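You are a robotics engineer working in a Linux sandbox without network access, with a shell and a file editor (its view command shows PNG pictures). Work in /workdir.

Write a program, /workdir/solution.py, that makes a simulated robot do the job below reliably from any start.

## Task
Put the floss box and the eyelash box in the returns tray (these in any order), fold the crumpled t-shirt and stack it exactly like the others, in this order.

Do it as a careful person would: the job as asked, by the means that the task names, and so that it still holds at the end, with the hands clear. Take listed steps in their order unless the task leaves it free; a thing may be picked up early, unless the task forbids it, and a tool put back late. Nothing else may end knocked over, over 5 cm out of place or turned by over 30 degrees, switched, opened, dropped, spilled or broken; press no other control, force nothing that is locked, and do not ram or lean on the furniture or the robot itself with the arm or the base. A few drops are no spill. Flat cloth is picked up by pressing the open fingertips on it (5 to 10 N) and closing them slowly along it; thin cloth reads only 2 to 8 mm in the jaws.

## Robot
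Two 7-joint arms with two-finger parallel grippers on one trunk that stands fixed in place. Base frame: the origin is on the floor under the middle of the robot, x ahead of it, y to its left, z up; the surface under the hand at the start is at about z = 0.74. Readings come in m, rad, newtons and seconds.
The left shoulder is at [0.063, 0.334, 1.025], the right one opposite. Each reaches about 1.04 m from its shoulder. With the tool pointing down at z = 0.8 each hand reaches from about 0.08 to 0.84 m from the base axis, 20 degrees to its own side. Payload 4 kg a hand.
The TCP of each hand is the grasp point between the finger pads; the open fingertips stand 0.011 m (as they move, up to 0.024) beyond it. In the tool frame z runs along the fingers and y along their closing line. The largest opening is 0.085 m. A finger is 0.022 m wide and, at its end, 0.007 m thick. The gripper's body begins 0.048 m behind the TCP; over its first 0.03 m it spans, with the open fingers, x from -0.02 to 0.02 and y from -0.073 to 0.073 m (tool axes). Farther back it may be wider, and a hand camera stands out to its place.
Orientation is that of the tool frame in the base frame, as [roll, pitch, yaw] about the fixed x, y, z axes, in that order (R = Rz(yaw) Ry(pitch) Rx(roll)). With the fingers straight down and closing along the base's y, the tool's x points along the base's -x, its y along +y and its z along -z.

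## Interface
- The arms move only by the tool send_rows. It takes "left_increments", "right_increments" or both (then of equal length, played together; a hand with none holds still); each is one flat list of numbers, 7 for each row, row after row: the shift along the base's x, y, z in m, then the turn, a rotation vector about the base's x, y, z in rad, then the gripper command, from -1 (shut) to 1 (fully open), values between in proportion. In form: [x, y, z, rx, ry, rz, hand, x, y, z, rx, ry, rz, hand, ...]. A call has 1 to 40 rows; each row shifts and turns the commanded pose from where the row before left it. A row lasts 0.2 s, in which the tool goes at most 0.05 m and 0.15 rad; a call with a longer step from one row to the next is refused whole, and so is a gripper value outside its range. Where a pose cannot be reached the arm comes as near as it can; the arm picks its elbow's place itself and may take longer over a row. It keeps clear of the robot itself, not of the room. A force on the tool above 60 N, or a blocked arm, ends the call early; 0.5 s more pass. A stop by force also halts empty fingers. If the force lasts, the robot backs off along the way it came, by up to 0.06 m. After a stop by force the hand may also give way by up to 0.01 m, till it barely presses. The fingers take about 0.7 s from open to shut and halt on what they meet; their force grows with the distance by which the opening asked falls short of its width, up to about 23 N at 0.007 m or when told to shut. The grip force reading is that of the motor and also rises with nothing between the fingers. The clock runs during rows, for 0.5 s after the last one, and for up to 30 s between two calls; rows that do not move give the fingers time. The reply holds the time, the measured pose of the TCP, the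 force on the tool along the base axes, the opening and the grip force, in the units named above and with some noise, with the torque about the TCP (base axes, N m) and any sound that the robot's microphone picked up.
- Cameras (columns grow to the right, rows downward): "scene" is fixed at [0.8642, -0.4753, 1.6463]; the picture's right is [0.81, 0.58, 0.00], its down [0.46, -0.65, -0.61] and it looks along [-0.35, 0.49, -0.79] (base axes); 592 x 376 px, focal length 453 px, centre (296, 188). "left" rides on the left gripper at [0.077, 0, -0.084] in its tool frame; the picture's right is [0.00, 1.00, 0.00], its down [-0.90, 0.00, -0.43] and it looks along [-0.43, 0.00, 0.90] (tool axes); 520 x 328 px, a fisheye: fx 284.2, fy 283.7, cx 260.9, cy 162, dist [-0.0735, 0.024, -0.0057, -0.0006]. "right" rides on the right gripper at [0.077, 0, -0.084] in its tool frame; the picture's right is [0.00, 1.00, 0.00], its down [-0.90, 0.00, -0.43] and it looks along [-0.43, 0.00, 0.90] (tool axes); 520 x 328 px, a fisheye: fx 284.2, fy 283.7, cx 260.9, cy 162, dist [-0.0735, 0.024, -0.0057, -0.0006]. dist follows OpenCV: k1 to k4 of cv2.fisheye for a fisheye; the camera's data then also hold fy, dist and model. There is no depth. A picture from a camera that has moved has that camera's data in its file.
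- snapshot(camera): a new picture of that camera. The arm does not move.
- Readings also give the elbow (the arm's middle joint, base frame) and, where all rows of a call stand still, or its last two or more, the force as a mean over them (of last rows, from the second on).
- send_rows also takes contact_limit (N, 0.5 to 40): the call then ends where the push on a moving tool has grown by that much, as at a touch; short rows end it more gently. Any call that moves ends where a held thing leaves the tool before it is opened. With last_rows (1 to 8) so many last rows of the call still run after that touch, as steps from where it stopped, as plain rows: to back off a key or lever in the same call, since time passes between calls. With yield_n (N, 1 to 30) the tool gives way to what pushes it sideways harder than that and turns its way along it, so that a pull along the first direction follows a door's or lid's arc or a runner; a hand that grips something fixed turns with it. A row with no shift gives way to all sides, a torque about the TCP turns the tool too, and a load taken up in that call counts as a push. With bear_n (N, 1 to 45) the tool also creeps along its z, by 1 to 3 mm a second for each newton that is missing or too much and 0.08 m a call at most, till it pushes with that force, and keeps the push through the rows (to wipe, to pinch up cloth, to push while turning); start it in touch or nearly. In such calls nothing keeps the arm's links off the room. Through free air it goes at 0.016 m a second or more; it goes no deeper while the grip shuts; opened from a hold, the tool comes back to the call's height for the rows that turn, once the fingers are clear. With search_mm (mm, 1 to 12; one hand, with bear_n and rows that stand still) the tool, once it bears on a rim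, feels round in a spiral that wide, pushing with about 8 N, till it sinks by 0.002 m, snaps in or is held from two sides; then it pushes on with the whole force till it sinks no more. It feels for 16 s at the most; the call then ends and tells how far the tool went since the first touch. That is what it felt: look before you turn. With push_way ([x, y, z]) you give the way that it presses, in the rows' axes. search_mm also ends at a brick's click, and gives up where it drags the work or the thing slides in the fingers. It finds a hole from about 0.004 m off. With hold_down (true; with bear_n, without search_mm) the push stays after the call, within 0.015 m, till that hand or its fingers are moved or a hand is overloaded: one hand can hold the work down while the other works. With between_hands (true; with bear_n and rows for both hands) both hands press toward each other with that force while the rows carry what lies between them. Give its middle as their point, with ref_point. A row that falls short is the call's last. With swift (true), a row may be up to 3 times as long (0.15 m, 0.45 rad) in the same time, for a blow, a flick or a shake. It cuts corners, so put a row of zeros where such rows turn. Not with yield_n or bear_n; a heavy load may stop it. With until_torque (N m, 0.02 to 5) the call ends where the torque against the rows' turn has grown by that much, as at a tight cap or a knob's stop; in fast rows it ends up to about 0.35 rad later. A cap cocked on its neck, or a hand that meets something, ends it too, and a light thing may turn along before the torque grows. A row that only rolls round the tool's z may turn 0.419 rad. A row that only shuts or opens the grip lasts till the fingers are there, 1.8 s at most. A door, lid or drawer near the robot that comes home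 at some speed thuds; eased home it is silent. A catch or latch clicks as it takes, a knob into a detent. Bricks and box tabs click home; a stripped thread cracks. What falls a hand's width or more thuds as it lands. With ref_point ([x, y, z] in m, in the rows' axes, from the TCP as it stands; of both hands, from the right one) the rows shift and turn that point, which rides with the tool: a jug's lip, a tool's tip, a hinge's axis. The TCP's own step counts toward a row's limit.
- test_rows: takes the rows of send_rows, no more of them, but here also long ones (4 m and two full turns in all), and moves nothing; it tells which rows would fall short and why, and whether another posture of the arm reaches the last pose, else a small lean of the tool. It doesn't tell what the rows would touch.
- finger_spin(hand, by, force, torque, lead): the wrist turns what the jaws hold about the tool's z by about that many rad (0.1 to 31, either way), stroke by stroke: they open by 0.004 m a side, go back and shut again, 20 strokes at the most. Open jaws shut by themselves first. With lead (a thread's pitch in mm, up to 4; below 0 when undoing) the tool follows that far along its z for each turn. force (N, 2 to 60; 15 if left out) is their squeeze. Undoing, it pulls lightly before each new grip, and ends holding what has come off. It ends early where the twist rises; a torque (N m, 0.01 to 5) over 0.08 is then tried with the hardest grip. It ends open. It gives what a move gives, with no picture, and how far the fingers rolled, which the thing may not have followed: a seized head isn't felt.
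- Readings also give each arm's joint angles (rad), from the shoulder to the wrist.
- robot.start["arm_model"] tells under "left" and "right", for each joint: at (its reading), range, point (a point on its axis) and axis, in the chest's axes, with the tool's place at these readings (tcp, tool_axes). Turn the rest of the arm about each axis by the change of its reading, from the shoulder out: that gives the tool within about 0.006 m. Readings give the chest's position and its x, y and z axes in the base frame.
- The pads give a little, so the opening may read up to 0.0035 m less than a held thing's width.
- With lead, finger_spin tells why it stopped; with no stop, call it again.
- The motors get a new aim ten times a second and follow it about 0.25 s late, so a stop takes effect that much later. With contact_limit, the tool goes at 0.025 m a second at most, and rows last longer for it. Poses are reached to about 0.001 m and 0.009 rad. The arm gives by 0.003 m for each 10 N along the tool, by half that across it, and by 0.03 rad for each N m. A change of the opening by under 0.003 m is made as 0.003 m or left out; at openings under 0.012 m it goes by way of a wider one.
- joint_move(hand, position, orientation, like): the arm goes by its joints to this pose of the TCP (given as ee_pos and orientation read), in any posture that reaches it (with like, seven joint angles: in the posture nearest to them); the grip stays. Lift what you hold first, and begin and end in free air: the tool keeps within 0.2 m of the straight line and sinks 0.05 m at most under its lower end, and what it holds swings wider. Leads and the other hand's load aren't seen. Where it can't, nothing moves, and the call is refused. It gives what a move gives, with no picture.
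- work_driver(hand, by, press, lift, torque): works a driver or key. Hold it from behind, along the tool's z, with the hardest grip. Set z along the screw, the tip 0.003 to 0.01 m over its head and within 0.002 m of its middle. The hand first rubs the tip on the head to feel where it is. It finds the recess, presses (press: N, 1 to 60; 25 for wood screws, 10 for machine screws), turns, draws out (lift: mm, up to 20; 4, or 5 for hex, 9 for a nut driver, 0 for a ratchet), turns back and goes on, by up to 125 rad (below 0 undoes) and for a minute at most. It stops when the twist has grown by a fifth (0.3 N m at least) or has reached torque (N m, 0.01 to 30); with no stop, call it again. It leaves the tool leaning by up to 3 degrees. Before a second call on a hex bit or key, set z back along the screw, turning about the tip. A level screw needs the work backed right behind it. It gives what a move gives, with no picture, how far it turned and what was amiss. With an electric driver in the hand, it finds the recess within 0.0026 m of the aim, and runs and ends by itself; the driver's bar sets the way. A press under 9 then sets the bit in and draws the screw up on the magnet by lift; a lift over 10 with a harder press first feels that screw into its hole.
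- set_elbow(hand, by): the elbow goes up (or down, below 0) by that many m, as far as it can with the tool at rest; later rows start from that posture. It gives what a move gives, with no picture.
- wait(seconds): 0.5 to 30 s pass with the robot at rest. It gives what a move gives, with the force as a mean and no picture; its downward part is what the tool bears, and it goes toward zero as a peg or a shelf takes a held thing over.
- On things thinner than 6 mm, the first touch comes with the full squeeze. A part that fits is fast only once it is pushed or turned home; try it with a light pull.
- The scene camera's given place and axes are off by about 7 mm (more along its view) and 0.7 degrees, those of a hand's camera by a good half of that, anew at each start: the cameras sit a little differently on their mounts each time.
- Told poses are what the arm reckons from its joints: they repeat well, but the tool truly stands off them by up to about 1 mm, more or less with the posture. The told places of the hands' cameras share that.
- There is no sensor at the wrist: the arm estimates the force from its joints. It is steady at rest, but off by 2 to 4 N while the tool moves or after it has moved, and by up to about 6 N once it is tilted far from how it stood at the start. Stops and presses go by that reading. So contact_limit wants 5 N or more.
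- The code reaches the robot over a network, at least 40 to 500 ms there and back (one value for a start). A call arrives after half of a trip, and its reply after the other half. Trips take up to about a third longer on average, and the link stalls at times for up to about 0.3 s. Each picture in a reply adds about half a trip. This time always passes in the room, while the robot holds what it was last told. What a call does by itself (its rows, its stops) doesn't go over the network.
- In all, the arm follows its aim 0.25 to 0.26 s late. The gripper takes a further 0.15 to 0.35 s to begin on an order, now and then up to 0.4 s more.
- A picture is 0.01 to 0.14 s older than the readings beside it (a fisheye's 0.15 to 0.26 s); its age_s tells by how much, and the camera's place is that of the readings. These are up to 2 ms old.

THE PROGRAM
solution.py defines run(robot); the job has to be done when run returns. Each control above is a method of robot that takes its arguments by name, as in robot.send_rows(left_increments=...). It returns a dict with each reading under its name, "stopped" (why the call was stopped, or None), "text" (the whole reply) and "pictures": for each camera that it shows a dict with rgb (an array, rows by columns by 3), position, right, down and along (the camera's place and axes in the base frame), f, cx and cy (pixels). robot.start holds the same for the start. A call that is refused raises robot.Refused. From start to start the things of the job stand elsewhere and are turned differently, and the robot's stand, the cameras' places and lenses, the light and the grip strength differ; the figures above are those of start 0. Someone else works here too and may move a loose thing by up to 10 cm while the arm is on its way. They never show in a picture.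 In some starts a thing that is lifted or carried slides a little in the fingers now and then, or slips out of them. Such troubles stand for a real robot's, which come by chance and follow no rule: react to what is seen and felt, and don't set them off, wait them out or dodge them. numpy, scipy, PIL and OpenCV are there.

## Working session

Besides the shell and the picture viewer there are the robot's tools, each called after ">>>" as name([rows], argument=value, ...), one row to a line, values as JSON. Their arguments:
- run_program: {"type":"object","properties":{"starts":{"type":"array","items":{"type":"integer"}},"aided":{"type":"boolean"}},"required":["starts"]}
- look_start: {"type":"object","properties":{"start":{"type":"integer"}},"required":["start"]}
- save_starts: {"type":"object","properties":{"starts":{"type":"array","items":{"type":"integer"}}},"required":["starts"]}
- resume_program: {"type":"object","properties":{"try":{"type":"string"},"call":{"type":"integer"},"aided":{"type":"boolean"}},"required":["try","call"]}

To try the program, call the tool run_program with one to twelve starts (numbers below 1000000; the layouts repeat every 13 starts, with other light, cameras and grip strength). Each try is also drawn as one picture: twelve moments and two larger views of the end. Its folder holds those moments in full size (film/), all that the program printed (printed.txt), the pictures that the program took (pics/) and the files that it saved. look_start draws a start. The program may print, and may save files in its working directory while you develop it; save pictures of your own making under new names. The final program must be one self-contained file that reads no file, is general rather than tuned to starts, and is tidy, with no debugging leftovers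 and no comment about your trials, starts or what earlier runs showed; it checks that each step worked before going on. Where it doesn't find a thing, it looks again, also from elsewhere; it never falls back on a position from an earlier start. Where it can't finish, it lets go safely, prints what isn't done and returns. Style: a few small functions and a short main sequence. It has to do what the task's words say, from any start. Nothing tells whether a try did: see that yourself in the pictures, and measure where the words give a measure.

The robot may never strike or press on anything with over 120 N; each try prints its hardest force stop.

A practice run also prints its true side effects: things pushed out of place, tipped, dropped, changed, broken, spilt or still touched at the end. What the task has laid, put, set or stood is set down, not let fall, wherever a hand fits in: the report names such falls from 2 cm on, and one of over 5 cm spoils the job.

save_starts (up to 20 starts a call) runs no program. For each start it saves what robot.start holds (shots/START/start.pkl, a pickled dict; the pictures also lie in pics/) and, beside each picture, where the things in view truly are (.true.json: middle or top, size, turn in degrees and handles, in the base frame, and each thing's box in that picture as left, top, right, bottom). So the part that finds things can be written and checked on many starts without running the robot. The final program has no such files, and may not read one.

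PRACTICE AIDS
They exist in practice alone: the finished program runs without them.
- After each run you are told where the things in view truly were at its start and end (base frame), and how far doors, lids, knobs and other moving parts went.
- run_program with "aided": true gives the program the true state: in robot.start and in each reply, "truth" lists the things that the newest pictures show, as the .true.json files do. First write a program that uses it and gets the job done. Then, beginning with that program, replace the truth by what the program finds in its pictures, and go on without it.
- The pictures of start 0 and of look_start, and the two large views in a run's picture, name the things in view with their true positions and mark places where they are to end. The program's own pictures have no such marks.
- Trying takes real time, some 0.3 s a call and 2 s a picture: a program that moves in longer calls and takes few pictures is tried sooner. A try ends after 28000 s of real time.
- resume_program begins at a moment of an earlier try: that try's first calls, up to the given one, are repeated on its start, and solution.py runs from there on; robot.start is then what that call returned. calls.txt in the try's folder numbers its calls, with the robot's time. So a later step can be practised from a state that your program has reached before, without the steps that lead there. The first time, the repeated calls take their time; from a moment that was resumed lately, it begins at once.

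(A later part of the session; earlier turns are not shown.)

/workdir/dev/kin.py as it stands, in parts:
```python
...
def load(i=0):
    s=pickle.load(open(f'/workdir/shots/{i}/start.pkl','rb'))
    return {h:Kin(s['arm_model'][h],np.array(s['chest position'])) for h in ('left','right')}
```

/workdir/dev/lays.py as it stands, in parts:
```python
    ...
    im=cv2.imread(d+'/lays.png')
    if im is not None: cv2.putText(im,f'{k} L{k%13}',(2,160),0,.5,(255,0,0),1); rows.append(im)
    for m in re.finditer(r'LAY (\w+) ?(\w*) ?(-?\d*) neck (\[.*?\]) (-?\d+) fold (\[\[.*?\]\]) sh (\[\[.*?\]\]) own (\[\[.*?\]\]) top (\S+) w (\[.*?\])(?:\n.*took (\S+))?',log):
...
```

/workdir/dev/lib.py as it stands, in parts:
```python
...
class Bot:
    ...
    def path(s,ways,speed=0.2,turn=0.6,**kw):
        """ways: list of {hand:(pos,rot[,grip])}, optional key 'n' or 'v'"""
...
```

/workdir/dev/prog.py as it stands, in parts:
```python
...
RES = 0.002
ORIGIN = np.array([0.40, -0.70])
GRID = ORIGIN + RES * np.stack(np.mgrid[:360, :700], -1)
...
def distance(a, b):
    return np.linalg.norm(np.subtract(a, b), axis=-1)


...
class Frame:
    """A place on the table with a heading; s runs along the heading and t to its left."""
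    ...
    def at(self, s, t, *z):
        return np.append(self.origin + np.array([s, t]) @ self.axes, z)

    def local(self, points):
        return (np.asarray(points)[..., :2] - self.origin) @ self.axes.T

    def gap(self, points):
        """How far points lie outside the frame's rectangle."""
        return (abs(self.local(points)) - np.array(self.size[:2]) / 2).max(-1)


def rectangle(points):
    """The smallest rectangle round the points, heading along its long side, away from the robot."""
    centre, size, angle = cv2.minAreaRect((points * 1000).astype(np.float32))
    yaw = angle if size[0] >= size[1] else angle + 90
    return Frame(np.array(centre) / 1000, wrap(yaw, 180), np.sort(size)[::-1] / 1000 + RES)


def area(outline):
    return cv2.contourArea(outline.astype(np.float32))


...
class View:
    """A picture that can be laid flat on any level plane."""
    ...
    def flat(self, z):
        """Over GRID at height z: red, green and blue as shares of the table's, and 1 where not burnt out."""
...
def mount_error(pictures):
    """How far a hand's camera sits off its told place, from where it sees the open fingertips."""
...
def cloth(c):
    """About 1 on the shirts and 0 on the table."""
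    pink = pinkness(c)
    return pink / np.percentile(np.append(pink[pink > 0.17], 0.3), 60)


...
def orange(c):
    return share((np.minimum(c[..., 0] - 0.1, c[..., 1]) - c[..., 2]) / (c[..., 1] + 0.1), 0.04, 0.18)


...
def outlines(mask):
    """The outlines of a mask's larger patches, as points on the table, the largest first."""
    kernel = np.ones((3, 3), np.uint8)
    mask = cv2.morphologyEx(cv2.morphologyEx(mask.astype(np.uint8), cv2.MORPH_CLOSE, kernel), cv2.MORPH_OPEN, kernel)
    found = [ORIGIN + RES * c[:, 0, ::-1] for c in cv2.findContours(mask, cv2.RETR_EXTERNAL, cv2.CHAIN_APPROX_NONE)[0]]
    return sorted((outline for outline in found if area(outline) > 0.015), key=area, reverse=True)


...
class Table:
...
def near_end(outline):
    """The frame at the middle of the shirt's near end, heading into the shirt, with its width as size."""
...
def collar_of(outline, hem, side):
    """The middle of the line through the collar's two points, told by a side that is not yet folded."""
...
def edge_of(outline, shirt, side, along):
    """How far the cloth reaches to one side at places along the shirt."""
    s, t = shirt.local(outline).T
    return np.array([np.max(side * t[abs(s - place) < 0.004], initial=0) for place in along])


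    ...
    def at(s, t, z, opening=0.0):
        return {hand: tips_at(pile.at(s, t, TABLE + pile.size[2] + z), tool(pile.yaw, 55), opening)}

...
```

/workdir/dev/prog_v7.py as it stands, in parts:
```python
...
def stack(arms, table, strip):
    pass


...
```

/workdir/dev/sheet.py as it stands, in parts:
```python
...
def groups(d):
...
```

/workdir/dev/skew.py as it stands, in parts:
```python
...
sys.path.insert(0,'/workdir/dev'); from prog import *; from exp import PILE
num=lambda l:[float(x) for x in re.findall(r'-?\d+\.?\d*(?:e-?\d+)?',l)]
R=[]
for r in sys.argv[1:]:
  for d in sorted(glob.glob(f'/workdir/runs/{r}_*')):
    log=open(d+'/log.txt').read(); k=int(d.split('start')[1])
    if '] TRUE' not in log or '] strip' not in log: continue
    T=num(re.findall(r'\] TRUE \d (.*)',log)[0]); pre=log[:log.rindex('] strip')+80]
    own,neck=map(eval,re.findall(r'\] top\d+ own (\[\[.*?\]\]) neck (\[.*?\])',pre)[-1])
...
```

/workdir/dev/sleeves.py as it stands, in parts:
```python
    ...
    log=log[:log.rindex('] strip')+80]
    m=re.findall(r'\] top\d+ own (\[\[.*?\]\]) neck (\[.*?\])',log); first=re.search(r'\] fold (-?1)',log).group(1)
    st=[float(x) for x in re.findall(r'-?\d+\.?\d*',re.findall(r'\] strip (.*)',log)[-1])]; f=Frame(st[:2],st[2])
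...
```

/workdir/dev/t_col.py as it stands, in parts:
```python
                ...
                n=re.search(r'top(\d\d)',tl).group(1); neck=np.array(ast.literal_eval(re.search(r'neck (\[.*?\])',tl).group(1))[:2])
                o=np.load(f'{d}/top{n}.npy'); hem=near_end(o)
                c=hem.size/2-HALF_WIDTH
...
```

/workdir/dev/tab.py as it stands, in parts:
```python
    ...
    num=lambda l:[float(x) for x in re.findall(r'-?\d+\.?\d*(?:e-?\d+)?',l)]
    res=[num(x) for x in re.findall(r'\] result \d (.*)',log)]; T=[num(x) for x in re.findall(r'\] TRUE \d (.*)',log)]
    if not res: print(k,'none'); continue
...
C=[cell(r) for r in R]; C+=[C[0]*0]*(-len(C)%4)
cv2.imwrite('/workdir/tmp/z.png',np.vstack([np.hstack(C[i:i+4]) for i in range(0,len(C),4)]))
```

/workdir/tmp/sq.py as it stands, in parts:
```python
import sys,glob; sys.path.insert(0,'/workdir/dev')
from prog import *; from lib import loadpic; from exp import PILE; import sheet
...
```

>>> run_program(starts=[832,833,834,835,836,837,838,839,840,841,842,843])

```text
start 832: the program ran to its end; ended at 296 s after 166 calls; force stops 0; side effects: none; picture: runs/053_start832/film.png
truly, at the start (base frame, m): floss box middle [0.592, 0.32, 0.752], turned 15.0 degrees; returns top [0.767, 0.358, 0.744], turned -89.0 degrees; eyelash box middle [0.583, -0.277, 0.75], turned -165.0 degrees; pink t-shirt middle [0.746, 0.118, 0.752], its own corners (two of the hem, then the upper outer ends) [[0.893, 0.18, 0.762], [0.693, 0.121, 0.771], [0.688, -0.119, 0.741], [0.626, 0.206, 0.753]], the middle of its top edge [0.801, 0.107, 0.742], 42% lying open; returns tray middle [0.767, 0.358, 0.76], turned -89.0 degrees
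truly, at the end (base frame, m): floss box middle [0.81, 0.359, 0.756], turned 92.0 degrees; returns top [0.767, 0.358, 0.744], turned -89.0 degrees; eyelash box middle [0.731, 0.357, 0.754], turned -179.0 degrees; pink t-shirt middle [0.809, -0.269, 0.817], its own corners (two of the hem, then the upper outer ends) [[0.9, -0.24, 0.806], [0.871, -0.328, 0.804], [0.875, -0.24, 0.823], [0.826, -0.337, 0.826]], the middle of its top edge [0.903, -0.302, 0.804], 25% lying open; folded pink t-shirt middle [0.824, -0.273, 0.792], turned -111.0 degrees; folded pink t-shirt middle [0.821, -0.273, 0.771], turned -110.0 degrees; folded pink t-shirt middle [0.825, -0.278, 0.75], turned -112.0 degrees; returns tray middle [0.767, 0.358, 0.76], turned -89.0 degrees
Trying again: the eyelash box is not in the fingers

start 833: the program ran to its end; ended at 287 s after 140 calls; force stops 0; side effects: none; picture: runs/053_start833/film.png
truly, at the start (base frame, m): floss box middle [0.56, 0.291, 0.752], turned -7.0 degrees; returns top [0.754, 0.329, 0.744], turned -75.0 degrees; eyelash box middle [0.607, -0.238, 0.75], turned 172.0 degrees; pink t-shirt middle [0.715, 0.03, 0.752], its own corners (two of the hem, then the upper outer ends) [[0.812, 0.156, 0.763], [0.667, 0.007, 0.771], [0.78, -0.206, 0.741], [0.568, 0.048, 0.753]], the middle of its top edge [0.769, 0.047, 0.742], 42% lying open; returns tray middle [0.754, 0.329, 0.76], turned -75.0 degrees
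truly, at the end (base frame, m): floss box middle [0.796, 0.341, 0.756], turned 105.0 degrees; returns top [0.754, 0.329, 0.744], turned -75.0 degrees; eyelash box middle [0.716, 0.32, 0.754], turned -165.0 degrees; pink t-shirt middle [0.808, -0.356, 0.816], its own corners (two of the hem, then the upper outer ends) [[0.907, -0.335, 0.804], [0.877, -0.415, 0.811], [0.851, -0.352, 0.817], [0.84, -0.409, 0.828]], the middle of its top edge [0.911, -0.375, 0.804], 27% lying open; folded pink t-shirt middle [0.821, -0.352, 0.792], turned -107.0 degrees; folded pink t-shirt middle [0.819, -0.355, 0.771], turned -106.0 degrees; folded pink t-shirt middle [0.823, -0.36, 0.75], turned -108.0 degrees; returns tray middle [0.754, 0.329, 0.76], turned -75.0 degrees

start 834: the program ran to its end; ended at 334 s after 144 calls; force stops 0; side effects: none; picture: runs/053_start834/film.png
truly, at the start (base frame, m): floss box middle [0.573, 0.348, 0.752], turned 25.0 degrees; returns top [0.758, 0.358, 0.744], turned -56.0 degrees; eyelash box middle [0.572, -0.317, 0.75], turned -167.0 degrees; pink t-shirt middle [0.672, 0.094, 0.752], its own corners (two of the hem, then the upper outer ends) [[0.812, 0.171, 0.763], [0.619, 0.092, 0.771], [0.637, -0.148, 0.741], [0.544, 0.169, 0.753]], the middle of its top edge [0.728, 0.088, 0.742], 42% lying open; returns tray middle [0.758, 0.358, 0.76], turned -56.0 degrees
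truly, at the end (base frame, m): floss box middle [0.793, 0.381, 0.756], turned 124.0 degrees; returns top [0.758, 0.358, 0.744], turned -56.0 degrees; eyelash box middle [0.728, 0.335, 0.754], turned -146.0 degrees; pink t-shirt middle [0.831, -0.242, 0.817], its own corners (two of the hem, then the upper outer ends) [[0.9, -0.188, 0.804], [0.882, -0.258, 0.804], [0.899, -0.219, 0.808], [0.912, -0.234, 0.817]], the middle of its top edge [0.946, -0.224, 0.806], 29% lying open; folded pink t-shirt middle [0.849, -0.242, 0.792], turned -80.0 degrees; folded pink t-shirt middle [0.849, -0.237, 0.771], turned -79.0 degrees; folded pink t-shirt middle [0.857, -0.242, 0.75], turned -81.0 degrees; returns tray middle [0.758, 0.358, 0.76], turned -56.0 degrees

start 835: the program ran to its end; ended at 283 s after 140 calls; force stops 0; side effects: none; picture: runs/053_start835/film.png
truly, at the start (base frame, m): floss box middle [0.562, 0.297, 0.752], turned -5.0 degrees; returns top [0.746, 0.31, 0.744], turned -76.0 degrees; eyelash box middle [0.604, -0.387, 0.75], turned -173.0 degrees; pink t-shirt middle [0.701, 0.046, 0.752], its own corners (two of the hem, then the upper outer ends) [[0.856, 0.083, 0.762], [0.649, 0.058, 0.771], [0.603, -0.178, 0.741], [0.597, 0.153, 0.753]], the middle of its top edge [0.753, 0.026, 0.742], 42% lying open; returns tray middle [0.746, 0.31, 0.76], turned -76.0 degrees; folded pink t-shirt middle [0.872, -0.253, 0.792], turned -107.0 degrees; folded pink t-shirt middle [0.869, -0.257, 0.771], turned -106.0 degrees; folded pink t-shirt middle [0.873, -0.262, 0.75], turned -108.0 degrees
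truly, at the end (base frame, m): floss box middle [0.783, 0.319, 0.756], turned 104.0 degrees; returns top [0.746, 0.31, 0.744], turned -76.0 degrees; eyelash box middle [0.704, 0.298, 0.754], turned -166.0 degrees; pink t-shirt middle [0.864, -0.255, 0.817], its own corners (two of the hem, then the upper outer ends) [[0.927, -0.217, 0.806], [0.924, -0.324, 0.807], [0.914, -0.274, 0.825], [0.922, -0.255, 0.809]], the middle of its top edge [0.978, -0.283, 0.806], 28% lying open; folded pink t-shirt middle [0.872, -0.254, 0.792], turned -107.0 degrees; folded pink t-shirt middle [0.869, -0.257, 0.771], turned -106.0 degrees; folded pink t-shirt middle [0.873, -0.262, 0.75], turned -108.0 degrees; returns tray middle [0.746, 0.31, 0.76], turned -76.0 degrees

start 836: the program ran to its end; ended at 265 s after 143 calls; force stops 0; side effects: none; picture: runs/053_start836/film.png
truly, at the start (base frame, m): floss box middle [0.588, 0.247, 0.752], turned -18.0 degrees; returns top [0.753, 0.304, 0.744], turned -64.0 degrees; eyelash box middle [0.616, -0.31, 0.75], turned 159.0 degrees; pink t-shirt middle [0.743, 0.032, 0.752], its own corners (two of the hem, then the upper outer ends) [[0.894, 0.083, 0.762], [0.69, 0.04, 0.771], [0.666, -0.2, 0.741], [0.63, 0.129, 0.753]], the middle of its top edge [0.797, 0.017, 0.742], 42% lying open
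truly, at the end (base frame, m): floss box middle [0.786, 0.322, 0.756], turned 117.0 degrees; returns top [0.753, 0.304, 0.744], turned -64.0 degrees; eyelash box middle [0.715, 0.285, 0.754], turned -154.0 degrees; pink t-shirt middle [0.842, -0.406, 0.816], its own corners (two of the hem, then the upper outer ends) [[0.929, -0.319, 0.811], [0.924, -0.413, 0.804], [0.888, -0.399, 0.823], [0.871, -0.422, 0.82]], the middle of its top edge [0.943, -0.375, 0.804], 27% lying open; folded pink t-shirt middle [0.856, -0.404, 0.792], turned -79.0 degrees; folded pink t-shirt middle [0.856, -0.399, 0.771], turned -78.0 degrees; folded pink t-shirt middle [0.864, -0.403, 0.75], turned -81.0 degrees; returns tray middle [0.753, 0.304, 0.76], turned -64.0 degrees

start 837: the program ran to its end; ended at 272 s after 129 calls; force stops 0; side effects: none; picture: runs/053_start837/film.png
truly, at the start (base frame, m): floss box middle [0.583, 0.322, 0.752], turned -11.0 degrees; returns top [0.747, 0.352, 0.744], turned -57.0 degrees; eyelash box middle [0.573, -0.231, 0.75], turned -143.0 degrees; pink t-shirt middle [0.677, 0.02, 0.752], its own corners (two of the hem, then the upper outer ends) [[0.791, 0.131, 0.763], [0.626, 0.004, 0.771], [0.708, -0.222, 0.741], [0.533, 0.058, 0.753]], the middle of its top edge [0.732, 0.03, 0.742], 42% lying open; returns tray middle [0.747, 0.352, 0.76], turned -57.0 degrees
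truly, at the end (base frame, m): floss box middle [0.78, 0.372, 0.756], turned 123.0 degrees; returns top [0.747, 0.352, 0.744], turned -57.0 degrees; eyelash box middle [0.714, 0.33, 0.754], turned -147.0 degrees; pink t-shirt middle [0.797, -0.348, 0.817], its own corners (two of the hem, then the upper outer ends) [[0.862, -0.282, 0.805], [0.879, -0.388, 0.806], [0.827, -0.362, 0.827], [0.838, -0.361, 0.83]], the middle of its top edge [0.902, -0.355, 0.812], 27% lying open; folded pink t-shirt middle [0.808, -0.348, 0.792], turned -87.0 degrees; folded pink t-shirt middle [0.809, -0.345, 0.771], turned -86.0 degrees; folded pink t-shirt middle [0.816, -0.352, 0.75], turned -89.0 degrees; returns tray middle [0.747, 0.352, 0.76], turned -57.0 degrees

start 838: the program ran to its end; ended at 271 s after 148 calls; force stops 0; side effects: none; picture: runs/053_start838/film.png
truly, at the start (base frame, m): floss box middle [0.574, 0.383, 0.752], turned -17.0 degrees; returns top [0.742, 0.448, 0.744], turned -115.0 degrees; eyelash box middle [0.598, -0.225, 0.75], turned 175.0 degrees; pink t-shirt middle [0.707, 0.141, 0.752], its own corners (two of the hem, then the upper outer ends) [[0.858, 0.189, 0.762], [0.654, 0.148, 0.771], [0.628, -0.091, 0.741], [0.595, 0.238, 0.753]], the middle of its top edge [0.761, 0.125, 0.742], 42% lying open; returns tray middle [0.742, 0.448, 0.76], turned -115.0 degrees
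truly, at the end (base frame, m): floss box middle [0.778, 0.432, 0.756], turned 65.0 degrees; returns top [0.742, 0.448, 0.744], turned -115.0 degrees; eyelash box middle [0.705, 0.467, 0.754], turned -24.0 degrees; pink t-shirt middle [0.799, -0.292, 0.816], its own corners (two of the hem, then the upper outer ends) [[0.884, -0.256, 0.804], [0.872, -0.325, 0.807], [0.822, -0.28, 0.817], [0.842, -0.278, 0.808]], the middle of its top edge [0.912, -0.295, 0.804], 28% lying open; folded pink t-shirt middle [0.802, -0.3, 0.792], turned -97.0 degrees; folded pink t-shirt middle [0.8, -0.295, 0.771], turned -97.0 degrees; folded pink t-shirt middle [0.805, -0.303, 0.75], turned -99.0 degrees; returns tray middle [0.742, 0.448, 0.76], turned -115.0 degrees

start 839: the program ran to its end; ended at 302 s after 137 calls; force stops 0; side effects: none; picture: runs/053_start839/film.png
truly, at the start (base frame, m): floss box middle [0.569, 0.292, 0.752], turned -9.0 degrees; returns top [0.726, 0.322, 0.744], turned -91.0 degrees; eyelash box middle [0.625, -0.354, 0.75], turned -159.0 degrees; pink t-shirt middle [0.698, 0.085, 0.752], its own corners (two of the hem, then the upper outer ends) [[0.841, 0.155, 0.763], [0.645, 0.086, 0.771], [0.652, -0.155, 0.741], [0.574, 0.167, 0.753]], the middle of its top edge [0.754, 0.077, 0.742], 42% lying open; folded pink t-shirt middle [0.821, -0.31, 0.792], turned -88.0 degrees; folded pink t-shirt middle [0.822, -0.308, 0.771], turned -87.0 degrees; returns tray middle [0.726, 0.322, 0.76], turned -91.0 degrees; folded pink t-shirt middle [0.827, -0.315, 0.75], turned -90.0 degrees
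truly, at the end (base frame, m): floss box middle [0.766, 0.324, 0.756], turned 90.0 degrees; returns top [0.726, 0.322, 0.744], turned -91.0 degrees; eyelash box middle [0.686, 0.325, 0.754], turned -180.0 degrees; pink t-shirt middle [0.814, -0.318, 0.818], its own corners (two of the hem, then the upper outer ends) [[0.888, -0.241, 0.804], [0.884, -0.335, 0.815], [0.866, -0.33, 0.821], [0.851, -0.365, 0.83]], the middle of its top edge [0.923, -0.313, 0.804], 26% lying open; folded pink t-shirt middle [0.821, -0.309, 0.792], turned -88.0 degrees; folded pink t-shirt middle [0.822, -0.308, 0.771], turned -87.0 degrees; folded pink t-shirt middle [0.827, -0.315, 0.75], turned -90.0 degrees; returns tray middle [0.726, 0.322, 0.76], turned -91.0 degrees

start 840: the program ran to its end; ended at 309 s after 160 calls; force stops 0; side effects: none; picture: runs/053_start840/film.png
truly, at the start (base frame, m): floss box middle [0.552, 0.221, 0.752], turned -20.0 degrees; returns top [0.719, 0.387, 0.744], turned -89.0 degrees; eyelash box middle [0.6, -0.345, 0.75], turned -172.0 degrees; pink t-shirt middle [0.77, 0.035, 0.752], its own corners (two of the hem, then the upper outer ends) [[0.924, 0.075, 0.763], [0.717, 0.046, 0.771], [0.677, -0.191, 0.741], [0.664, 0.14, 0.753]], the middle of its top edge [0.822, 0.016, 0.742], 42% lying open; returns tray middle [0.719, 0.387, 0.76], turned -89.0 degrees; folded pink t-shirt middle [0.865, -0.284, 0.792], turned -112.0 degrees; folded pink t-shirt middle [0.862, -0.283, 0.771], turned -111.0 degrees
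truly, at the end (base frame, m): floss box middle [0.757, 0.391, 0.756], turned 92.0 degrees; returns top [0.719, 0.387, 0.744], turned -89.0 degrees; eyelash box middle [0.678, 0.39, 0.754], turned 179.0 degrees; pink t-shirt middle [0.852, -0.279, 0.815], its own corners (two of the hem, then the upper outer ends) [[0.945, -0.259, 0.809], [0.919, -0.337, 0.806], [0.914, -0.277, 0.812], [0.892, -0.312, 0.82]], the middle of its top edge [0.952, -0.313, 0.804], 29% lying open; folded pink t-shirt middle [0.865, -0.284, 0.792], turned -112.0 degrees; folded pink t-shirt middle [0.862, -0.283, 0.771], turned -111.0 degrees; folded pink t-shirt middle [0.866, -0.289, 0.75], turned -113.0 degrees; returns tray middle [0.719, 0.387, 0.76], turned -89.0 degrees
Trying again: the eyelash box is not in the fingers

start 841: the program ran to its end; ended at 295 s after 167 calls; force stops 0; side effects: none; picture: runs/053_start841/film.png
truly, at the start (base frame, m): floss box middle [0.563, 0.392, 0.752], turned 8.0 degrees; returns top [0.753, 0.48, 0.744], turned -81.0 degrees; eyelash box middle [0.567, -0.233, 0.75], turned 164.0 degrees; pink t-shirt middle [0.652, 0.161, 0.752], its own corners (two of the hem, then the upper outer ends) [[0.773, 0.264, 0.763], [0.6, 0.148, 0.771], [0.666, -0.083, 0.741], [0.511, 0.209, 0.753]], the middle of its top edge [0.708, 0.166, 0.742], 41% lying open; returns tray middle [0.753, 0.48, 0.76], turned -81.0 degrees
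truly, at the end (base frame, m): floss box middle [0.794, 0.485, 0.756], turned 99.0 degrees; returns top [0.753, 0.48, 0.744], turned -81.0 degrees; eyelash box middle [0.716, 0.473, 0.754], turned -171.0 degrees; pink t-shirt middle [0.837, -0.275, 0.815], its own corners (two of the hem, then the upper outer ends) [[0.867, -0.175, 0.806], [0.915, -0.241, 0.807], [0.852, -0.206, 0.813], [0.896, -0.291, 0.821]], the middle of its top edge [0.926, -0.209, 0.804], 27% lying open; folded pink t-shirt middle [0.845, -0.267, 0.792], turned -56.0 degrees; folded pink t-shirt middle [0.843, -0.272, 0.771], turned -55.0 degrees; folded pink t-shirt middle [0.852, -0.274, 0.75], turned -57.0 degrees
Trying again: the eyelash box is not in the fingers

start 842: the program ran to its end; ended at 279 s after 159 calls; force stops 0; side effects: none; picture: runs/053_start842/film.png
truly, at the start (base frame, m): floss box middle [0.578, 0.235, 0.752], turned -15.0 degrees; returns top [0.739, 0.258, 0.744], turned -108.0 degrees; eyelash box middle [0.573, -0.362, 0.75], turned 164.0 degrees; pink t-shirt middle [0.743, -0.013, 0.752], its own corners (two of the hem, then the upper outer ends) [[0.876, 0.074, 0.763], [0.69, -0.019, 0.771], [0.726, -0.257, 0.741], [0.61, 0.053, 0.753]], the middle of its top edge [0.799, -0.015, 0.742], 42% lying open; returns tray middle [0.739, 0.258, 0.76], turned -108.0 degrees; folded pink t-shirt middle [0.76, -0.456, 0.792], turned -85.0 degrees; folded pink t-shirt middle [0.761, -0.452, 0.771], turned -84.0 degrees
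truly, at the end (base frame, m): floss box middle [0.78, 0.243, 0.756], turned 73.0 degrees; returns top [0.739, 0.258, 0.744], turned -108.0 degrees; eyelash box middle [0.704, 0.267, 0.754], turned -18.0 degrees; pink t-shirt middle [0.742, -0.453, 0.819], its own corners (two of the hem, then the upper outer ends) [[0.83, -0.386, 0.804], [0.803, -0.5, 0.804], [0.78, -0.474, 0.831], [0.803, -0.451, 0.82]], the middle of its top edge [0.851, -0.419, 0.804], 26% lying open; folded pink t-shirt middle [0.76, -0.456, 0.792], turned -85.0 degrees; folded pink t-shirt middle [0.761, -0.452, 0.771], turned -84.0 degrees; folded pink t-shirt middle [0.768, -0.459, 0.75], turned -87.0 degrees; returns tray middle [0.739, 0.258, 0.76], turned -108.0 degrees

start 843: the program ran to its end; ended at 316 s after 154 calls; force stops 0; side effects: none; picture: runs/053_start843/film.png
truly, at the start (base frame, m): floss box middle [0.565, 0.236, 0.752], turned 15.0 degrees; returns top [0.745, 0.4, 0.744], turned -109.0 degrees; eyelash box middle [0.614, -0.287, 0.75], turned -179.0 degrees; pink t-shirt middle [0.701, 0.024, 0.752], its own corners (two of the hem, then the upper outer ends) [[0.836, 0.109, 0.762], [0.648, 0.019, 0.771], [0.68, -0.219, 0.741], [0.568, 0.092, 0.753]], the middle of its top edge [0.757, 0.022, 0.742], 42% lying open; folded pink t-shirt middle [0.807, -0.368, 0.792], turned -95.0 degrees; folded pink t-shirt middle [0.806, -0.371, 0.771], turned -93.0 degrees
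truly, at the end (base frame, m): floss box middle [0.784, 0.388, 0.756], turned 71.0 degrees; returns top [0.745, 0.4, 0.744], turned -109.0 degrees; eyelash box middle [0.709, 0.413, 0.754], turned -19.0 degrees; pink t-shirt middle [0.795, -0.369, 0.815], its own corners (two of the hem, then the upper outer ends) [[0.869, -0.31, 0.811], [0.876, -0.395, 0.807], [0.828, -0.344, 0.822], [0.848, -0.409, 0.82]], the middle of its top edge [0.897, -0.374, 0.804], 27% lying open; folded pink t-shirt middle [0.808, -0.368, 0.792], turned -95.0 degrees; folded pink t-shirt middle [0.806, -0.371, 0.771], turned -93.0 degrees; folded pink t-shirt middle [0.812, -0.379, 0.75], turned -96.0 degrees; returns tray middle [0.745, 0.4, 0.76], turned -109.0 degrees
Trying again: the eyelash box is not in the fingers
```

```bash
cd /workdir; ls runs/053_start842 runs/053_start842/film; cat > dev/judge.py <<'E'
"""judge.py RUN: last top view of each unaided try in the true frame of the pile; necks from dev/necks.txt"""
import sys,glob,numpy as np,cv2
sys.path.insert(0,'/workdir/dev'); from prog import *; from exp import PILE; import sheet
N={int(l.split()[0]):[float(x) for x in l.split()[1:]] for l in open('/workdir/dev/necks.txt') if l.strip()}
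C=[]
for r in sys.argv[1:]:
  for d in sorted(glob.glob(f'/workdir/runs/{r}_*')):
    k=int(d.split('start')[1]); G=sheet.groups(d); last=G[-1]; h=last['f_'].split('_')[-1][:-4]
    v=View(last,mount_error([p for p in G if p['f_'].endswith(h+'.png')][:4])); n=N.get(k,[0,0]); p=n[2:] or PILE[k%13]
    pile=Frame(p[:2],p[2],(.229,.189)); c=v.flat(.82); o=outlines((cloth(c)>.55)&(pile.gap(GRID)<.06))[0]; l=1000*pile.local(o); lo,hi=l.min(0),l.max(0)
    neck=1000*pile.local(n[:2]); sz=hi-lo
    print(f'{k} L{k%13:<2d} {h[0]} size {sz[0]:.0f}x{sz[1]:.0f} ({sz[0]-229:+.0f},{sz[1]-189:+.0f}) edges collar {hi[0]-114.5:+.0f} fold {-lo[0]-114.5:+.0f} left {hi[1]-94.5:+.0f} right {-lo[1]-94.5:+.0f} neck {neck[0]:.0f},{neck[1]:.0f} off own middle {neck[1]-(lo[1]+hi[1])/2:.0f} fill {area(o)*1e6/np.prod(sz):.2f}')
    g=np.stack(np.mgrid[0.15:-0.15:300j,0.135:-0.135:270j],-1)@pile.axes+pile.origin; m=((g-ORIGIN)/RES)[...,::-1].astype(np.float32)
    im=np.clip(np.nan_to_num(cv2.remap(np.ascontiguousarray(c[...,2::-1]),m,None,cv2.INTER_CUBIC))*160,0,255).astype(np.uint8)
    cv2.rectangle(im,(135-94,150-114),(135+94,150+114),(255,0,0),1); cv2.putText(im,f'{k} L{k%13}',(2,14),0,.5,(255,0,0),1); C.append(im)
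C+=[C[0]*0]*(-len(C)%6); cv2.imwrite('/workdir/tmp/z.png',np.vstack([np.hstack(C[i:i+6]) for i in range(0,len(C),6)]))
E
cat > dev/necks.txt <<'E'
832 0.903 -0.302
833 0.911 -0.375
834 0.946 -0.224
835 0.978 -0.283
836 0.943 -0.375
837 0.902 -0.355
838 0.912 -0.295 0.802 -0.3 -7
839 0.923 -0.313
840 0.952 -0.313
841 0.926 -0.209
842 0.851 -0.419
843 0.897 -0.374
E
python3 dev/judge.py 053
```

```text
runs/053_start842:
calls.txt
film
film.png
pics
printed.txt
solution.py

runs/053_start842/film:
00_0s.png
01_22s.png
02_40s.png
03_61s.png
04_79s.png
05_97s.png
06_123s.png
07_149s.png
08_177s.png
09_207s.png
10_247s.png
11_279s.png
832 L0  r size 221x188 (-8,-1) edges collar -13 fold +5 left +3 right -4 neck 84,1 off own middle -2 fill 0.86
833 L1  r size 226x183 (-3,-6) edges collar -7 fold +4 left -10 right +5 neck 93,4 off own middle 12 fill 0.89
834 L2  r size 231x197 (+2,+8) edges collar -15 fold +17 left +8 right +0 neck 99,1 off own middle -3 fill 0.83
835 L3  r size 242x196 (+13,+7) edges collar +9 fold +4 left +6 right +0 neck 110,2 off own middle -1 fill 0.82
836 L4  r size 226x186 (-3,-3) edges collar -9 fold +6 left +2 right -5 neck 91,12 off own middle 9 fill 0.88
837 L5  r size 223x195 (-6,+6) edges collar -8 fold +3 left +9 right -3 neck 94,-12 off own middle -18 fill 0.84
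838 L6  r size 232x192 (+3,+3) edges collar +4 fold -1 left +16 right -13 neck 109,18 off own middle 4 fill 0.83
839 L7  r size 229x187 (+0,-2) edges collar +2 fold -2 left -6 right +4 neck 102,-7 off own middle -1 fill 0.85
840 L8  r size 227x208 (-2,+19) edges collar -9 fold +7 left +15 right +3 neck 92,6 off own middle -0 fill 0.84
841 L9  l size 230x205 (+1,+16) edges collar -4 fold +5 left +8 right +9 neck 100,3 off own middle 3 fill 0.87
842 L10 r size 222x188 (-7,-1) edges collar -10 fold +3 left -1 right -0 neck 94,29 off own middle 29 fill 0.90
843 L11 r size 224x196 (-5,+7) edges collar -9 fold +4 left +6 right +1 neck 90,2 off own middle -0 fill 0.85
```

View /workdir/tmp/z.png

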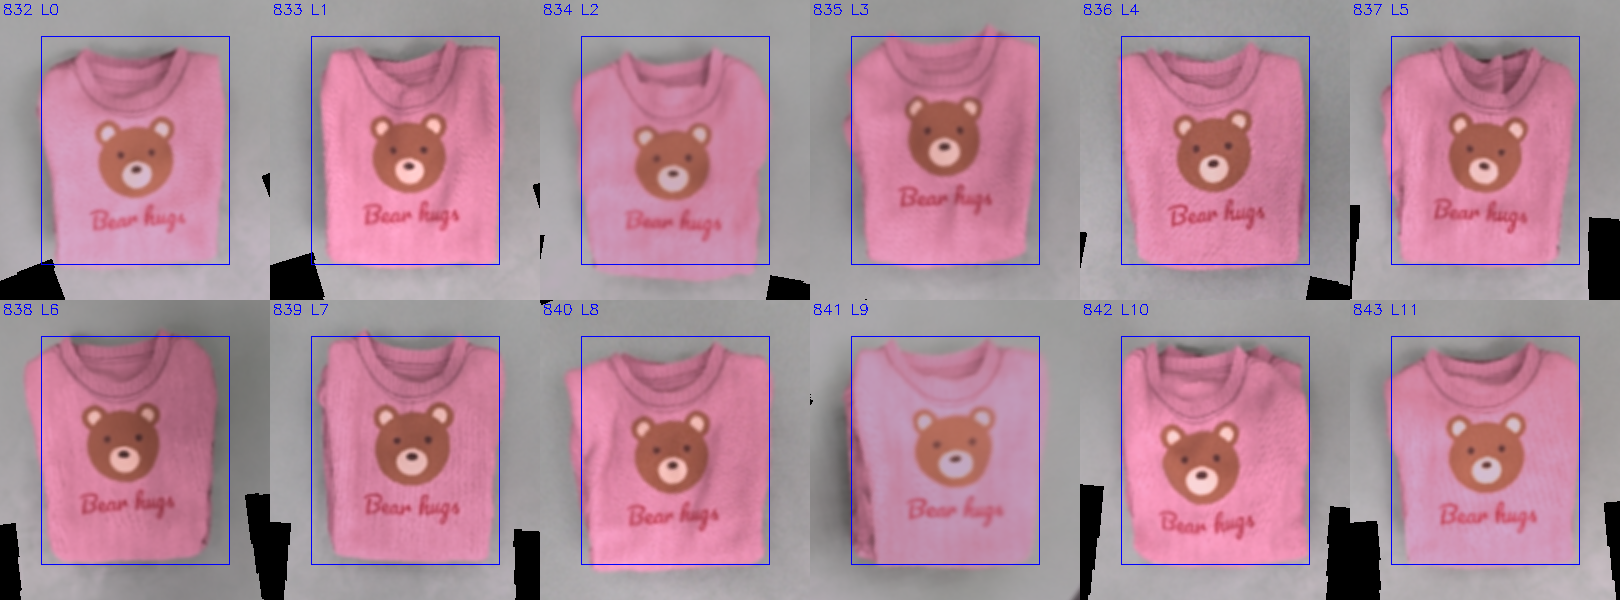

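```bash
cd /workdir; python3 - <<'E'
s=open('dev/judge.py').read()
s=s.replace("    print(f'{k} L","    E=[edge_of(o,pile,sd,np.arange(-.1,.085,.004))*1000 for sd in (1,-1)]; hull=area(cv2.convexHull(o.astype(np.float32))[:,0])/np.prod(rectangle(o).size-RES)\n    print(f'{k} L")
s=s.replace("fill {area(o)*1e6/np.prod(sz):.2f}')","hull {hull:.2f} out {[round(e.max()-np.median(e)) for e in E]} W fold/mid/shoulder {[round((E[0]+E[1])[i]) for i in (3,22,41)]}')")
open('dev/judge.py','w').write(s)
E
python3 dev/judge.py 053; cat runs/053_start838/calls.txt | tail -32 | cut -c1-150; grep -l . shots/*/pics/*scene.true.json 2>/dev/null | head -0; python3 - <<'E'
import json,glob
for k in (6,19,32,45):
    for f in glob.glob(f'/workdir/shots/{k}/**/*.true.json',recursive=True):
        t=json.load(open(f)); t=t if isinstance(t,list) else t.get('things',t)
        print(k,[(x['centre'],x.get('turn',x.get('yaw'))) for x in t if 'folded' in x['name']])
E
```

```text
832 L0  r size 221x188 (-8,-1) edges collar -13 fold +5 left +3 right -4 neck 84,1 off own middle -2 hull 0.91 out [11, 3] W fold/mid/shoulder [162, 176, 180]
833 L1  r size 226x183 (-3,-6) edges collar -7 fold +4 left -10 right +5 neck 93,4 off own middle 12 hull 0.95 out [4, 4] W fold/mid/shoulder [170, 178, 180]
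834 L2  r size 231x197 (+2,+8) edges collar -15 fold +17 left +8 right +0 neck 99,1 off own middle -3 hull 0.88 out [6, 10] W fold/mid/shoulder [169, 187, 189]
835 L3  r size 242x196 (+13,+7) edges collar +9 fold +4 left +6 right +0 neck 110,2 off own middle -1 hull 0.87 out [11, 5] W fold/mid/shoulder [161, 178, 189]
836 L4  r size 226x186 (-3,-3) edges collar -9 fold +6 left +2 right -5 neck 91,12 off own middle 9 hull 0.94 out [4, 1] W fold/mid/shoulder [165, 180, 184]
837 L5  r size 223x195 (-6,+6) edges collar -8 fold +3 left +9 right -3 neck 94,-12 off own middle -18 hull 0.89 out [8, 8] W fold/mid/shoulder [160, 183, 188]
838 L6  r size 232x192 (+3,+3) edges collar +4 fold -1 left +16 right -13 neck 109,18 off own middle 4 hull 0.89 out [12, 5] W fold/mid/shoulder [160, 173, 192]
839 L7  r size 229x187 (+0,-2) edges collar +2 fold -2 left -6 right +4 neck 102,-7 off own middle -1 hull 0.92 out [8, 9] W fold/mid/shoulder [160, 170, 184]
840 L8  r size 227x208 (-2,+19) edges collar -9 fold +7 left +15 right +3 neck 92,6 off own middle -0 hull 0.91 out [7, 3] W fold/mid/shoulder [174, 198, 207]
841 L9  l size 230x205 (+1,+16) edges collar -4 fold +5 left +8 right +9 neck 100,3 off own middle 3 hull 0.91 out [7, 7] W fold/mid/shoulder [183, 192, 201]
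842 L10 r size 222x188 (-7,-1) edges collar -10 fold +3 left -1 right -0 neck 94,29 off own middle 29 hull 0.94 out [2, 4] W fold/mid/shoulder [173, 183, 179]
843 L11 r size 224x196 (-5,+7) edges collar -9 fold +4 left +6 right +1 neck 90,2 off own middle -0 hull 0.91 out [13, 3] W fold/mid/shoulder [165, 181, 193]
117 207.8 s send_rows
118 207.9 s snapshot
119 208.0 s snapshot
120 210.5 s send_rows
121 212.4 s send_rows
122 213.6 s send_rows
123 215.2 s send_rows
124 215.2 s snapshot
125 219.1 s send_rows
126 220.5 s send_rows
127 223.1 s send_rows
128 226.3 s send_rows
129 232.1 s send_rows
130 234.2 s wait
131 236.9 s send_rows
132 238.3 s send_rows
133 240.3 s send_rows
134 246.4 s send_rows
135 246.5 s snapshot
136 247.4 s send_rows
137 249.7 s send_rows
138 252.5 s send_rows
139 253.7 s send_rows
140 255.2 s send_rows
141 258.0 s send_rows
142 259.2 s send_rows
143 262.4 s send_rows
144 264.3 s send_rows
145 266.3 s send_rows
146 268.4 s send_rows
147 270.6 s send_rows
148 270.6 s snapshot
6 []
6 []
6 []
19 [([0.801, -0.289, 0.792], -98.0), ([0.8, -0.294, 0.771], -97.0), ([0.805, -0.303, 0.75], -99.0)]
19 [([0.801, -0.289, 0.792], -98.0), ([0.8, -0.294, 0.771], -97.0), ([0.805, -0.303, 0.75], -99.0)]
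19 [([0.801, -0.289, 0.792], -98.0), ([0.8, -0.294, 0.771], -97.0), ([0.805, -0.303, 0.75], -99.0)]
```

View /workdir/runs/053_start838/film.png

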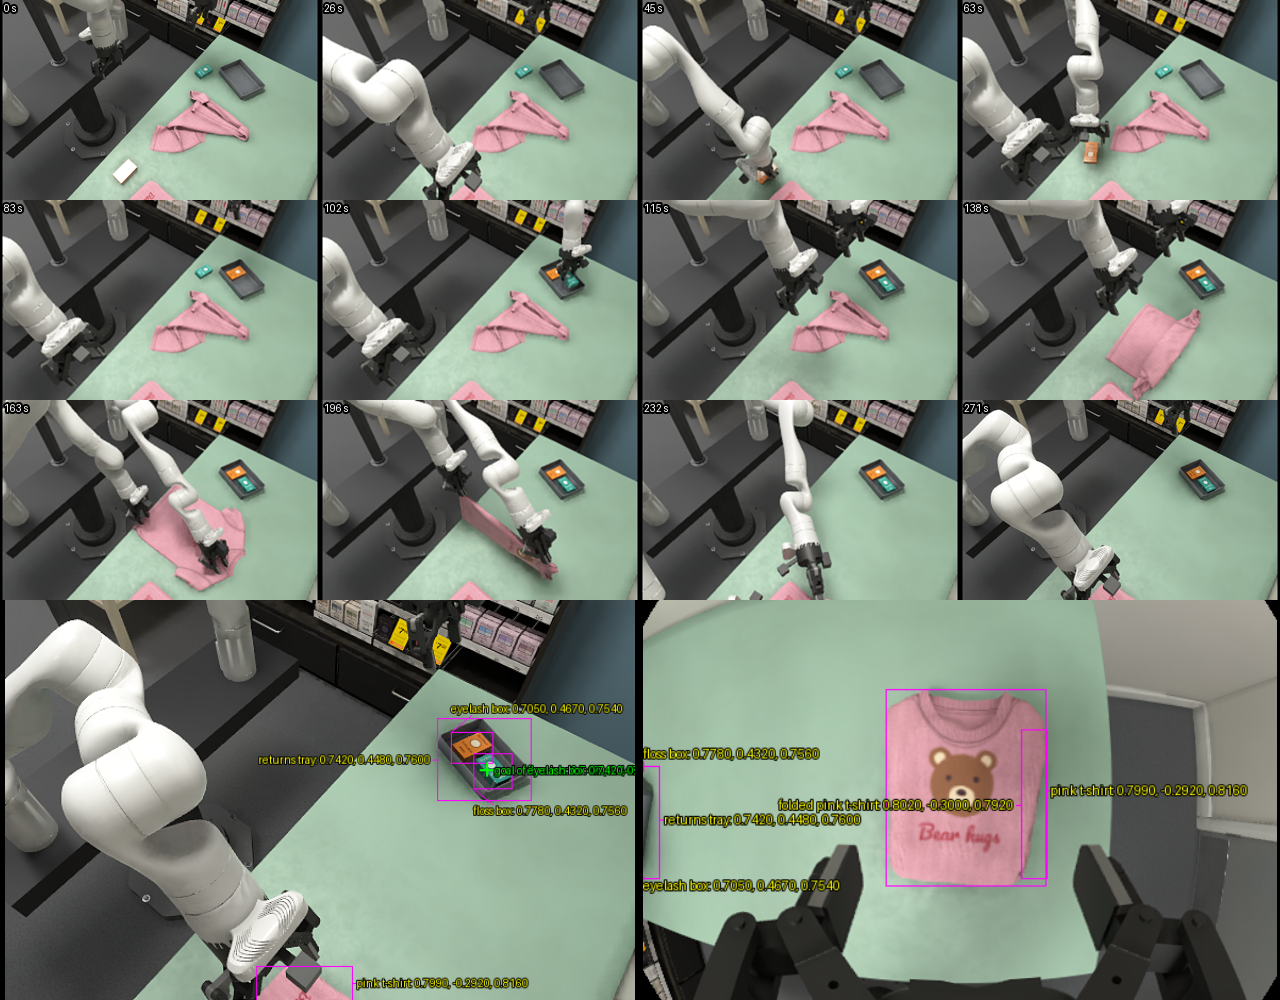

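```bash
cd /workdir; python3 - <<'E'
import sys; sys.path.insert(0,'dev')
from prog import *; from exp import PILE; import sheet
d='runs/053_start838'; G=sheet.groups(d); p=PILE[6]; pile=Frame(p[:2],p[2],(.229,.189)); C=[]
for P in G[-3:]:
    h=P['f_'].split('_')[-1][:-4]; c=View(P,mount_error([q for q in G if q['f_'].endswith(h+'.png')][:4])).flat(.802)
    g=np.stack(np.mgrid[0.15:-0.15:500j,0.135:-0.135:450j],-1)@pile.axes+pile.origin; m=((g-ORIGIN)/RES)[...,::-1].astype(np.float32)
    im=np.clip(np.nan_to_num(cv2.remap(np.ascontiguousarray(c[...,2::-1]),m,None,cv2.INTER_CUBIC))*160,0,255).astype(np.uint8)
    cv2.rectangle(im,(225-157,250-190),(225+157,250+190),(255,0,0),1); cv2.putText(im,P['f_'][-13:],(2,14),0,.5,(255,0,0),1); C.append(im)
cv2.imwrite('tmp/z.png',np.hstack(C))
E
grep -h '\] felt' runs/04[789]_*/log.txt runs/05[012]_*/log.txt | awk '{print $5}' | sort | uniq -c | awk '{printf "%s ",$2}'
```

```text
0.7984 0.7987 0.799 0.7991 0.7993 0.7994 0.7996 0.7997 0.7998 0.7999 0.8001 0.8002 0.8004 0.8005 0.8006 0.8007 0.8008 0.8009 0.801 0.8011 0.8012 0.8013 0.8016 0.8018 0.8019 0.802 0.8022 
```

View /workdir/tmp/z.png

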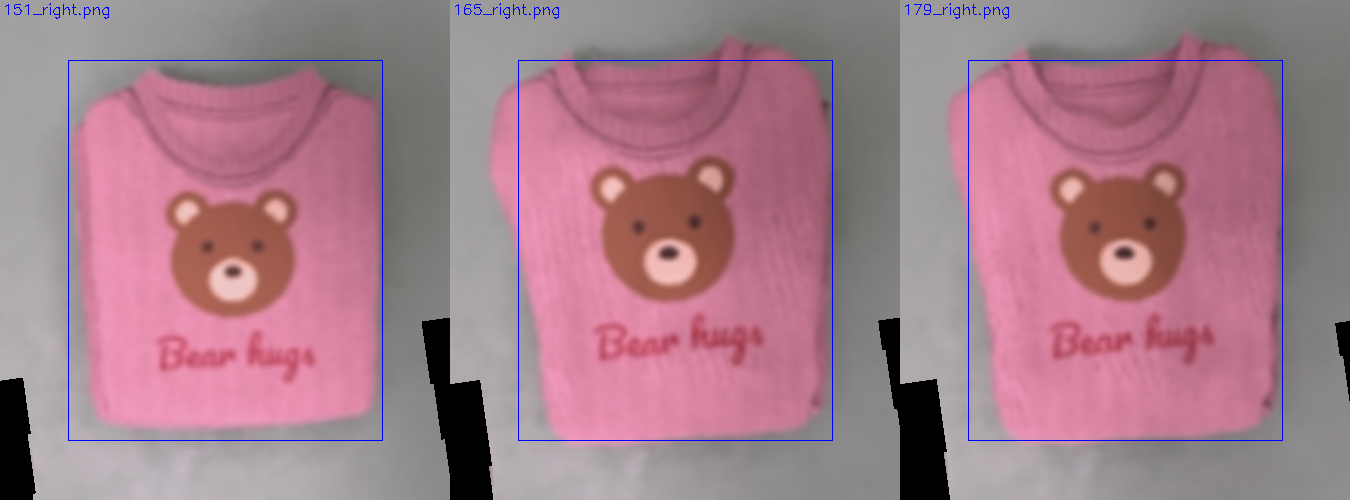

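```bash
cd /workdir; cat > dev/coll.py <<'E'
import glob,re,sys,numpy as np,cv2
sys.path.insert(0,'/workdir/dev'); from prog import *
num=lambda l:[float(x) for x in re.findall(r'-?\d+\.?\d*(?:e-?\d+)?',l)]
R=[]
for r in sys.argv[1:]:
  for d in sorted(glob.glob(f'/workdir/runs/{r}_*')):
    log=open(d+'/log.txt').read(); k=int(d.split('start')[1])
    if '] TRUE' not in log: continue
    F=re.findall(r'\] fold (-?1)',log)
    if F!=['-1','1']: continue
    T=num(re.findall(r'\] TRUE \d (.*)',log)[0]); res=num(re.findall(r'\] result \d (.*)',log)[0])
    tops=re.findall(r'\] top(\d+) own (\[\[.*?\]\]) neck (\[.*?\])',log)[-3:]; row=[k,k%13]
    for i,(n,own,neck) in enumerate(tops):
        o=np.load(f'{d}/top{n}.npy'); hem=near_end(o); neck=eval(neck)
        im=cv2.imread(f'{d}/top{n}.png')[::-1,::-1,::-1]/160.; m=orange(im)*(distance(GRID,neck[:2])<.16)*(hem.local(GRID)[...,0]>.28)
        m=m*(m>.3); c=(GRID*m[...,None]).sum((0,1))/m.sum()
        nt=hem.local(neck)[1]; ct=hem.local(collar_of(o,hem,(-1,1,1)[i]))[1] if i<2 else nt
        ns=hem.local(neck)[0]; f=Frame(hem.at(ns,nt),hem.yaw); e=[edge_of(o,f,sd,[-.06])[0] for sd in (1,-1)]
        row+=[1000*nt,1000*(ct-nt),1000*(hem.local(c)[1]-nt),1000*e[0],1000*e[1]]
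    row+=[T[9],T[9]-500*(res[1]+res[3]),1000*(res[3]-res[1])]
    R.append(row)
R=np.array(R); np.set_printoptions(linewidth=200,suppress=True)
print('k L | neck collar-err print-err left right | x3 | neck1 own W'); print(R.round().astype(int)); print(R.mean(0).round(1)); print(R.std(0).round(1))
a=(R[:,16]-R[:,15])/2; print('corr strip offset vs final own',np.corrcoef(a,R[:,18])[0,1],a.mean(),a.std())
for j in range(2,17): print(j,np.corrcoef(R[:,j],R[:,18])[0,1].round(2),end='; ')
E
python3 dev/coll.py 047 048 049 050 051 052
```

```text
k L | neck collar-err print-err left right | x3 | neck1 own W
[[494   0  -9   1   4 186 179 -23   1   4 171  66  -1   0   2  78  74  -5  -9 221]
 [496   2  -7   1   6 177 189 -34  -1  11 176  62 -10   0   9  74  70   9   4 206]
 [497   3  -9   1   5 205 187 -36   4   6 200  63 -15   0   8  88  68  -1  -6 202]
 [499   5  -6   4   4 178 182 -35   1   5 176  60 -21   0  10  79  80  -2   7 216]
 [502   8  -6   4   2 178 184 -19   2  -3 169  67  10   0  -1  71  79  20   8 199]
 [503   9  -2   0   3 181 179 -36   4   6 193  62 -11   0   7  79  67   0  -3 199]
 [505  11  -9   0   3 187 201 -26   4  -1 183  85  -2   0   2  83 101  12  10 238]
 [506  12   9   4   5 186 180  -8   3   9 181  72  -2   0   7  92  78  -9  -2 212]
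 [532  12 -12   1   5 184 190 -35   5   2 184  68 -14   0  -1  83  73   6   9 195]
 [545  12  -3  -2   0 183 181 -37   1   4 186  66 -12   0   7  78  67  10   6 197]
 [558  12 -10   5   6 198 174 -41   7   7 191  51   1   0  -1  66  80  11   1 195]
 [571  12   0  -2  -2 185 189 -32   2   3 187  63   6   0  -2  66  87  12  14 199]
 [534   1 -10   6   8 185 171 -39   4   7 184  52 -11   0   5  78  72   3   3 198]
 [555   9  -5   5   5 187 187 -32   5   4 182  58 -11   0   2  79  77  -7  -1 199]
 [568   9   0   0   1 186 192 -29   1  -1 181  73  -1   0  -3  78  83  -4   0 205]
 [573   1  -3  -4  -4 178 192 -31   0   1 177  66  -5   0  -4  68  84  12   8 193]
 [580   8   2   0   0 183 205 -29  -6  -4 183  73 -21   0   3  74  74  -3  -4 191]
 [593   8  -1   5   4 195 187 -31   5   2 186  64  12   0  -7  83  76  -8  -5 203]
 [606   8 -14   3   7 186 184 -44  -4   4 179  63 -24   0   8  73  78  14  10 196]
 [619   8   1   2   1 175 189 -42   7   5 182  50   1   0   0  71  85  -1   9 225]
 [625   1 -10   2   8 182 182 -22  -7  -7 168  60 -35   0   8  80  52   3  -8 195]
 [632   8   6   5  -9 191 176 -27  -8 -18 185  63 -13   0  -4  77  67   4   6 192]
 [638   1  -7   0   4 186 180 -35   3   6 181  61 -19   0  10  80  64   6   6 194]
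 [651   1  -2   1   2 195 191 -30   2   3 191  66 -26   0  16  77  59   3   7 201]
 [658   8  -6   4   5 191 177 -36   3   8 187  51  -3   0  -1  75  79  10   8 204]
 [667   4  -4   6   8 185 181 -23   2  -1 163  59  -8   0   4  70  66  12   5 190]
 [673  10  -1  -1   4 181 187 -22 -10  -7 161  71  -7   0  -4  58  82 -15  -8 208]
 [680   4  -3   0   3 178 188 -37   2   5 179  56 -15   0   0  64  88   7   1 211]
 [686  10  -2   2   5 174 176 -29  -3  -2 164  62  -2   0   0  59  84   4   0 187]
 [693   4 -16   3   9 191 189 -46   6   5 189  52 -19   0   3  68  60 -28 -34 194]
 [699  10 -12   1   9 188 164 -48   6   7 184  52 -11   0  -2  65  72 -26 -12 200]
 [745   4  -3   2   1 180 188 -26   8   3 179  55  -6   0   2  70  72  22  23 200]
 [751  10  -5   1   2 177 197 -34   0   2 179  72 -13   0  -1  75  79   2  -6 213]
 [758   4  -8   3   6 185 185 -29   7   5 181  53  -9   0   5  69  77  21  16 210]
 [764  10 -14   5  10 197 183 -29  -5  -3 182  60 -20   0  11  79  55  11  12 179]
 [777  10 -15   0   4 190 183 -46   0   2 185  55  -2   0  -1  63  85  24  20 201]
 [784   4  -7   3   5 188 179 -35  -5  -5 183  66  -4   0   3  65  86  43  37 194]
 [790  10 -12   2   5 192 182 -53   8   5 197  47 -17   0   2  71  59  13  12 195]
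 [810   4 -13   2   8 182 190 -39  -1   2 178  59   0   0   0  65  97  17  10 206]
 [816  10  -6   2   4 199 187 -22   1   1 183  60 -19   0   3  67  64  29  30 208]]
[628.3   6.9  -5.9   2.    3.8 185.9 184.7 -32.7   1.3   2.1 181.2  61.5  -9.4   0.    2.6  73.4  75.    5.8   4.7 201.8]
[100.7   3.8   5.5   2.3   3.6   6.9   7.6   8.7   4.5   5.3   8.2   7.7   9.7   0.    4.9   7.6  10.6  13.4  11.8  10.7]
corr strip offset vs final own 0.2567829286985783 0.7911815819278865 7.391102992500896
2 0.01; 3 -0.01; 4 -0.19; 5 0.05; 6 0.01; 7 0.06; 8 -0.03; 9 -0.12; 10 0.05; 11 -0.02; 12 0.14; 13 nan; 14 0.06; 15 -0.19; 16 0.22; 
numpy/lib/_function_base_impl.py:3065: RuntimeWarning: invalid value encountered in divide
  c /= stddev[:, None]
numpy/lib/_function_base_impl.py:3066: RuntimeWarning: invalid value encountered in divide
  c /= stddev[None, :]
```

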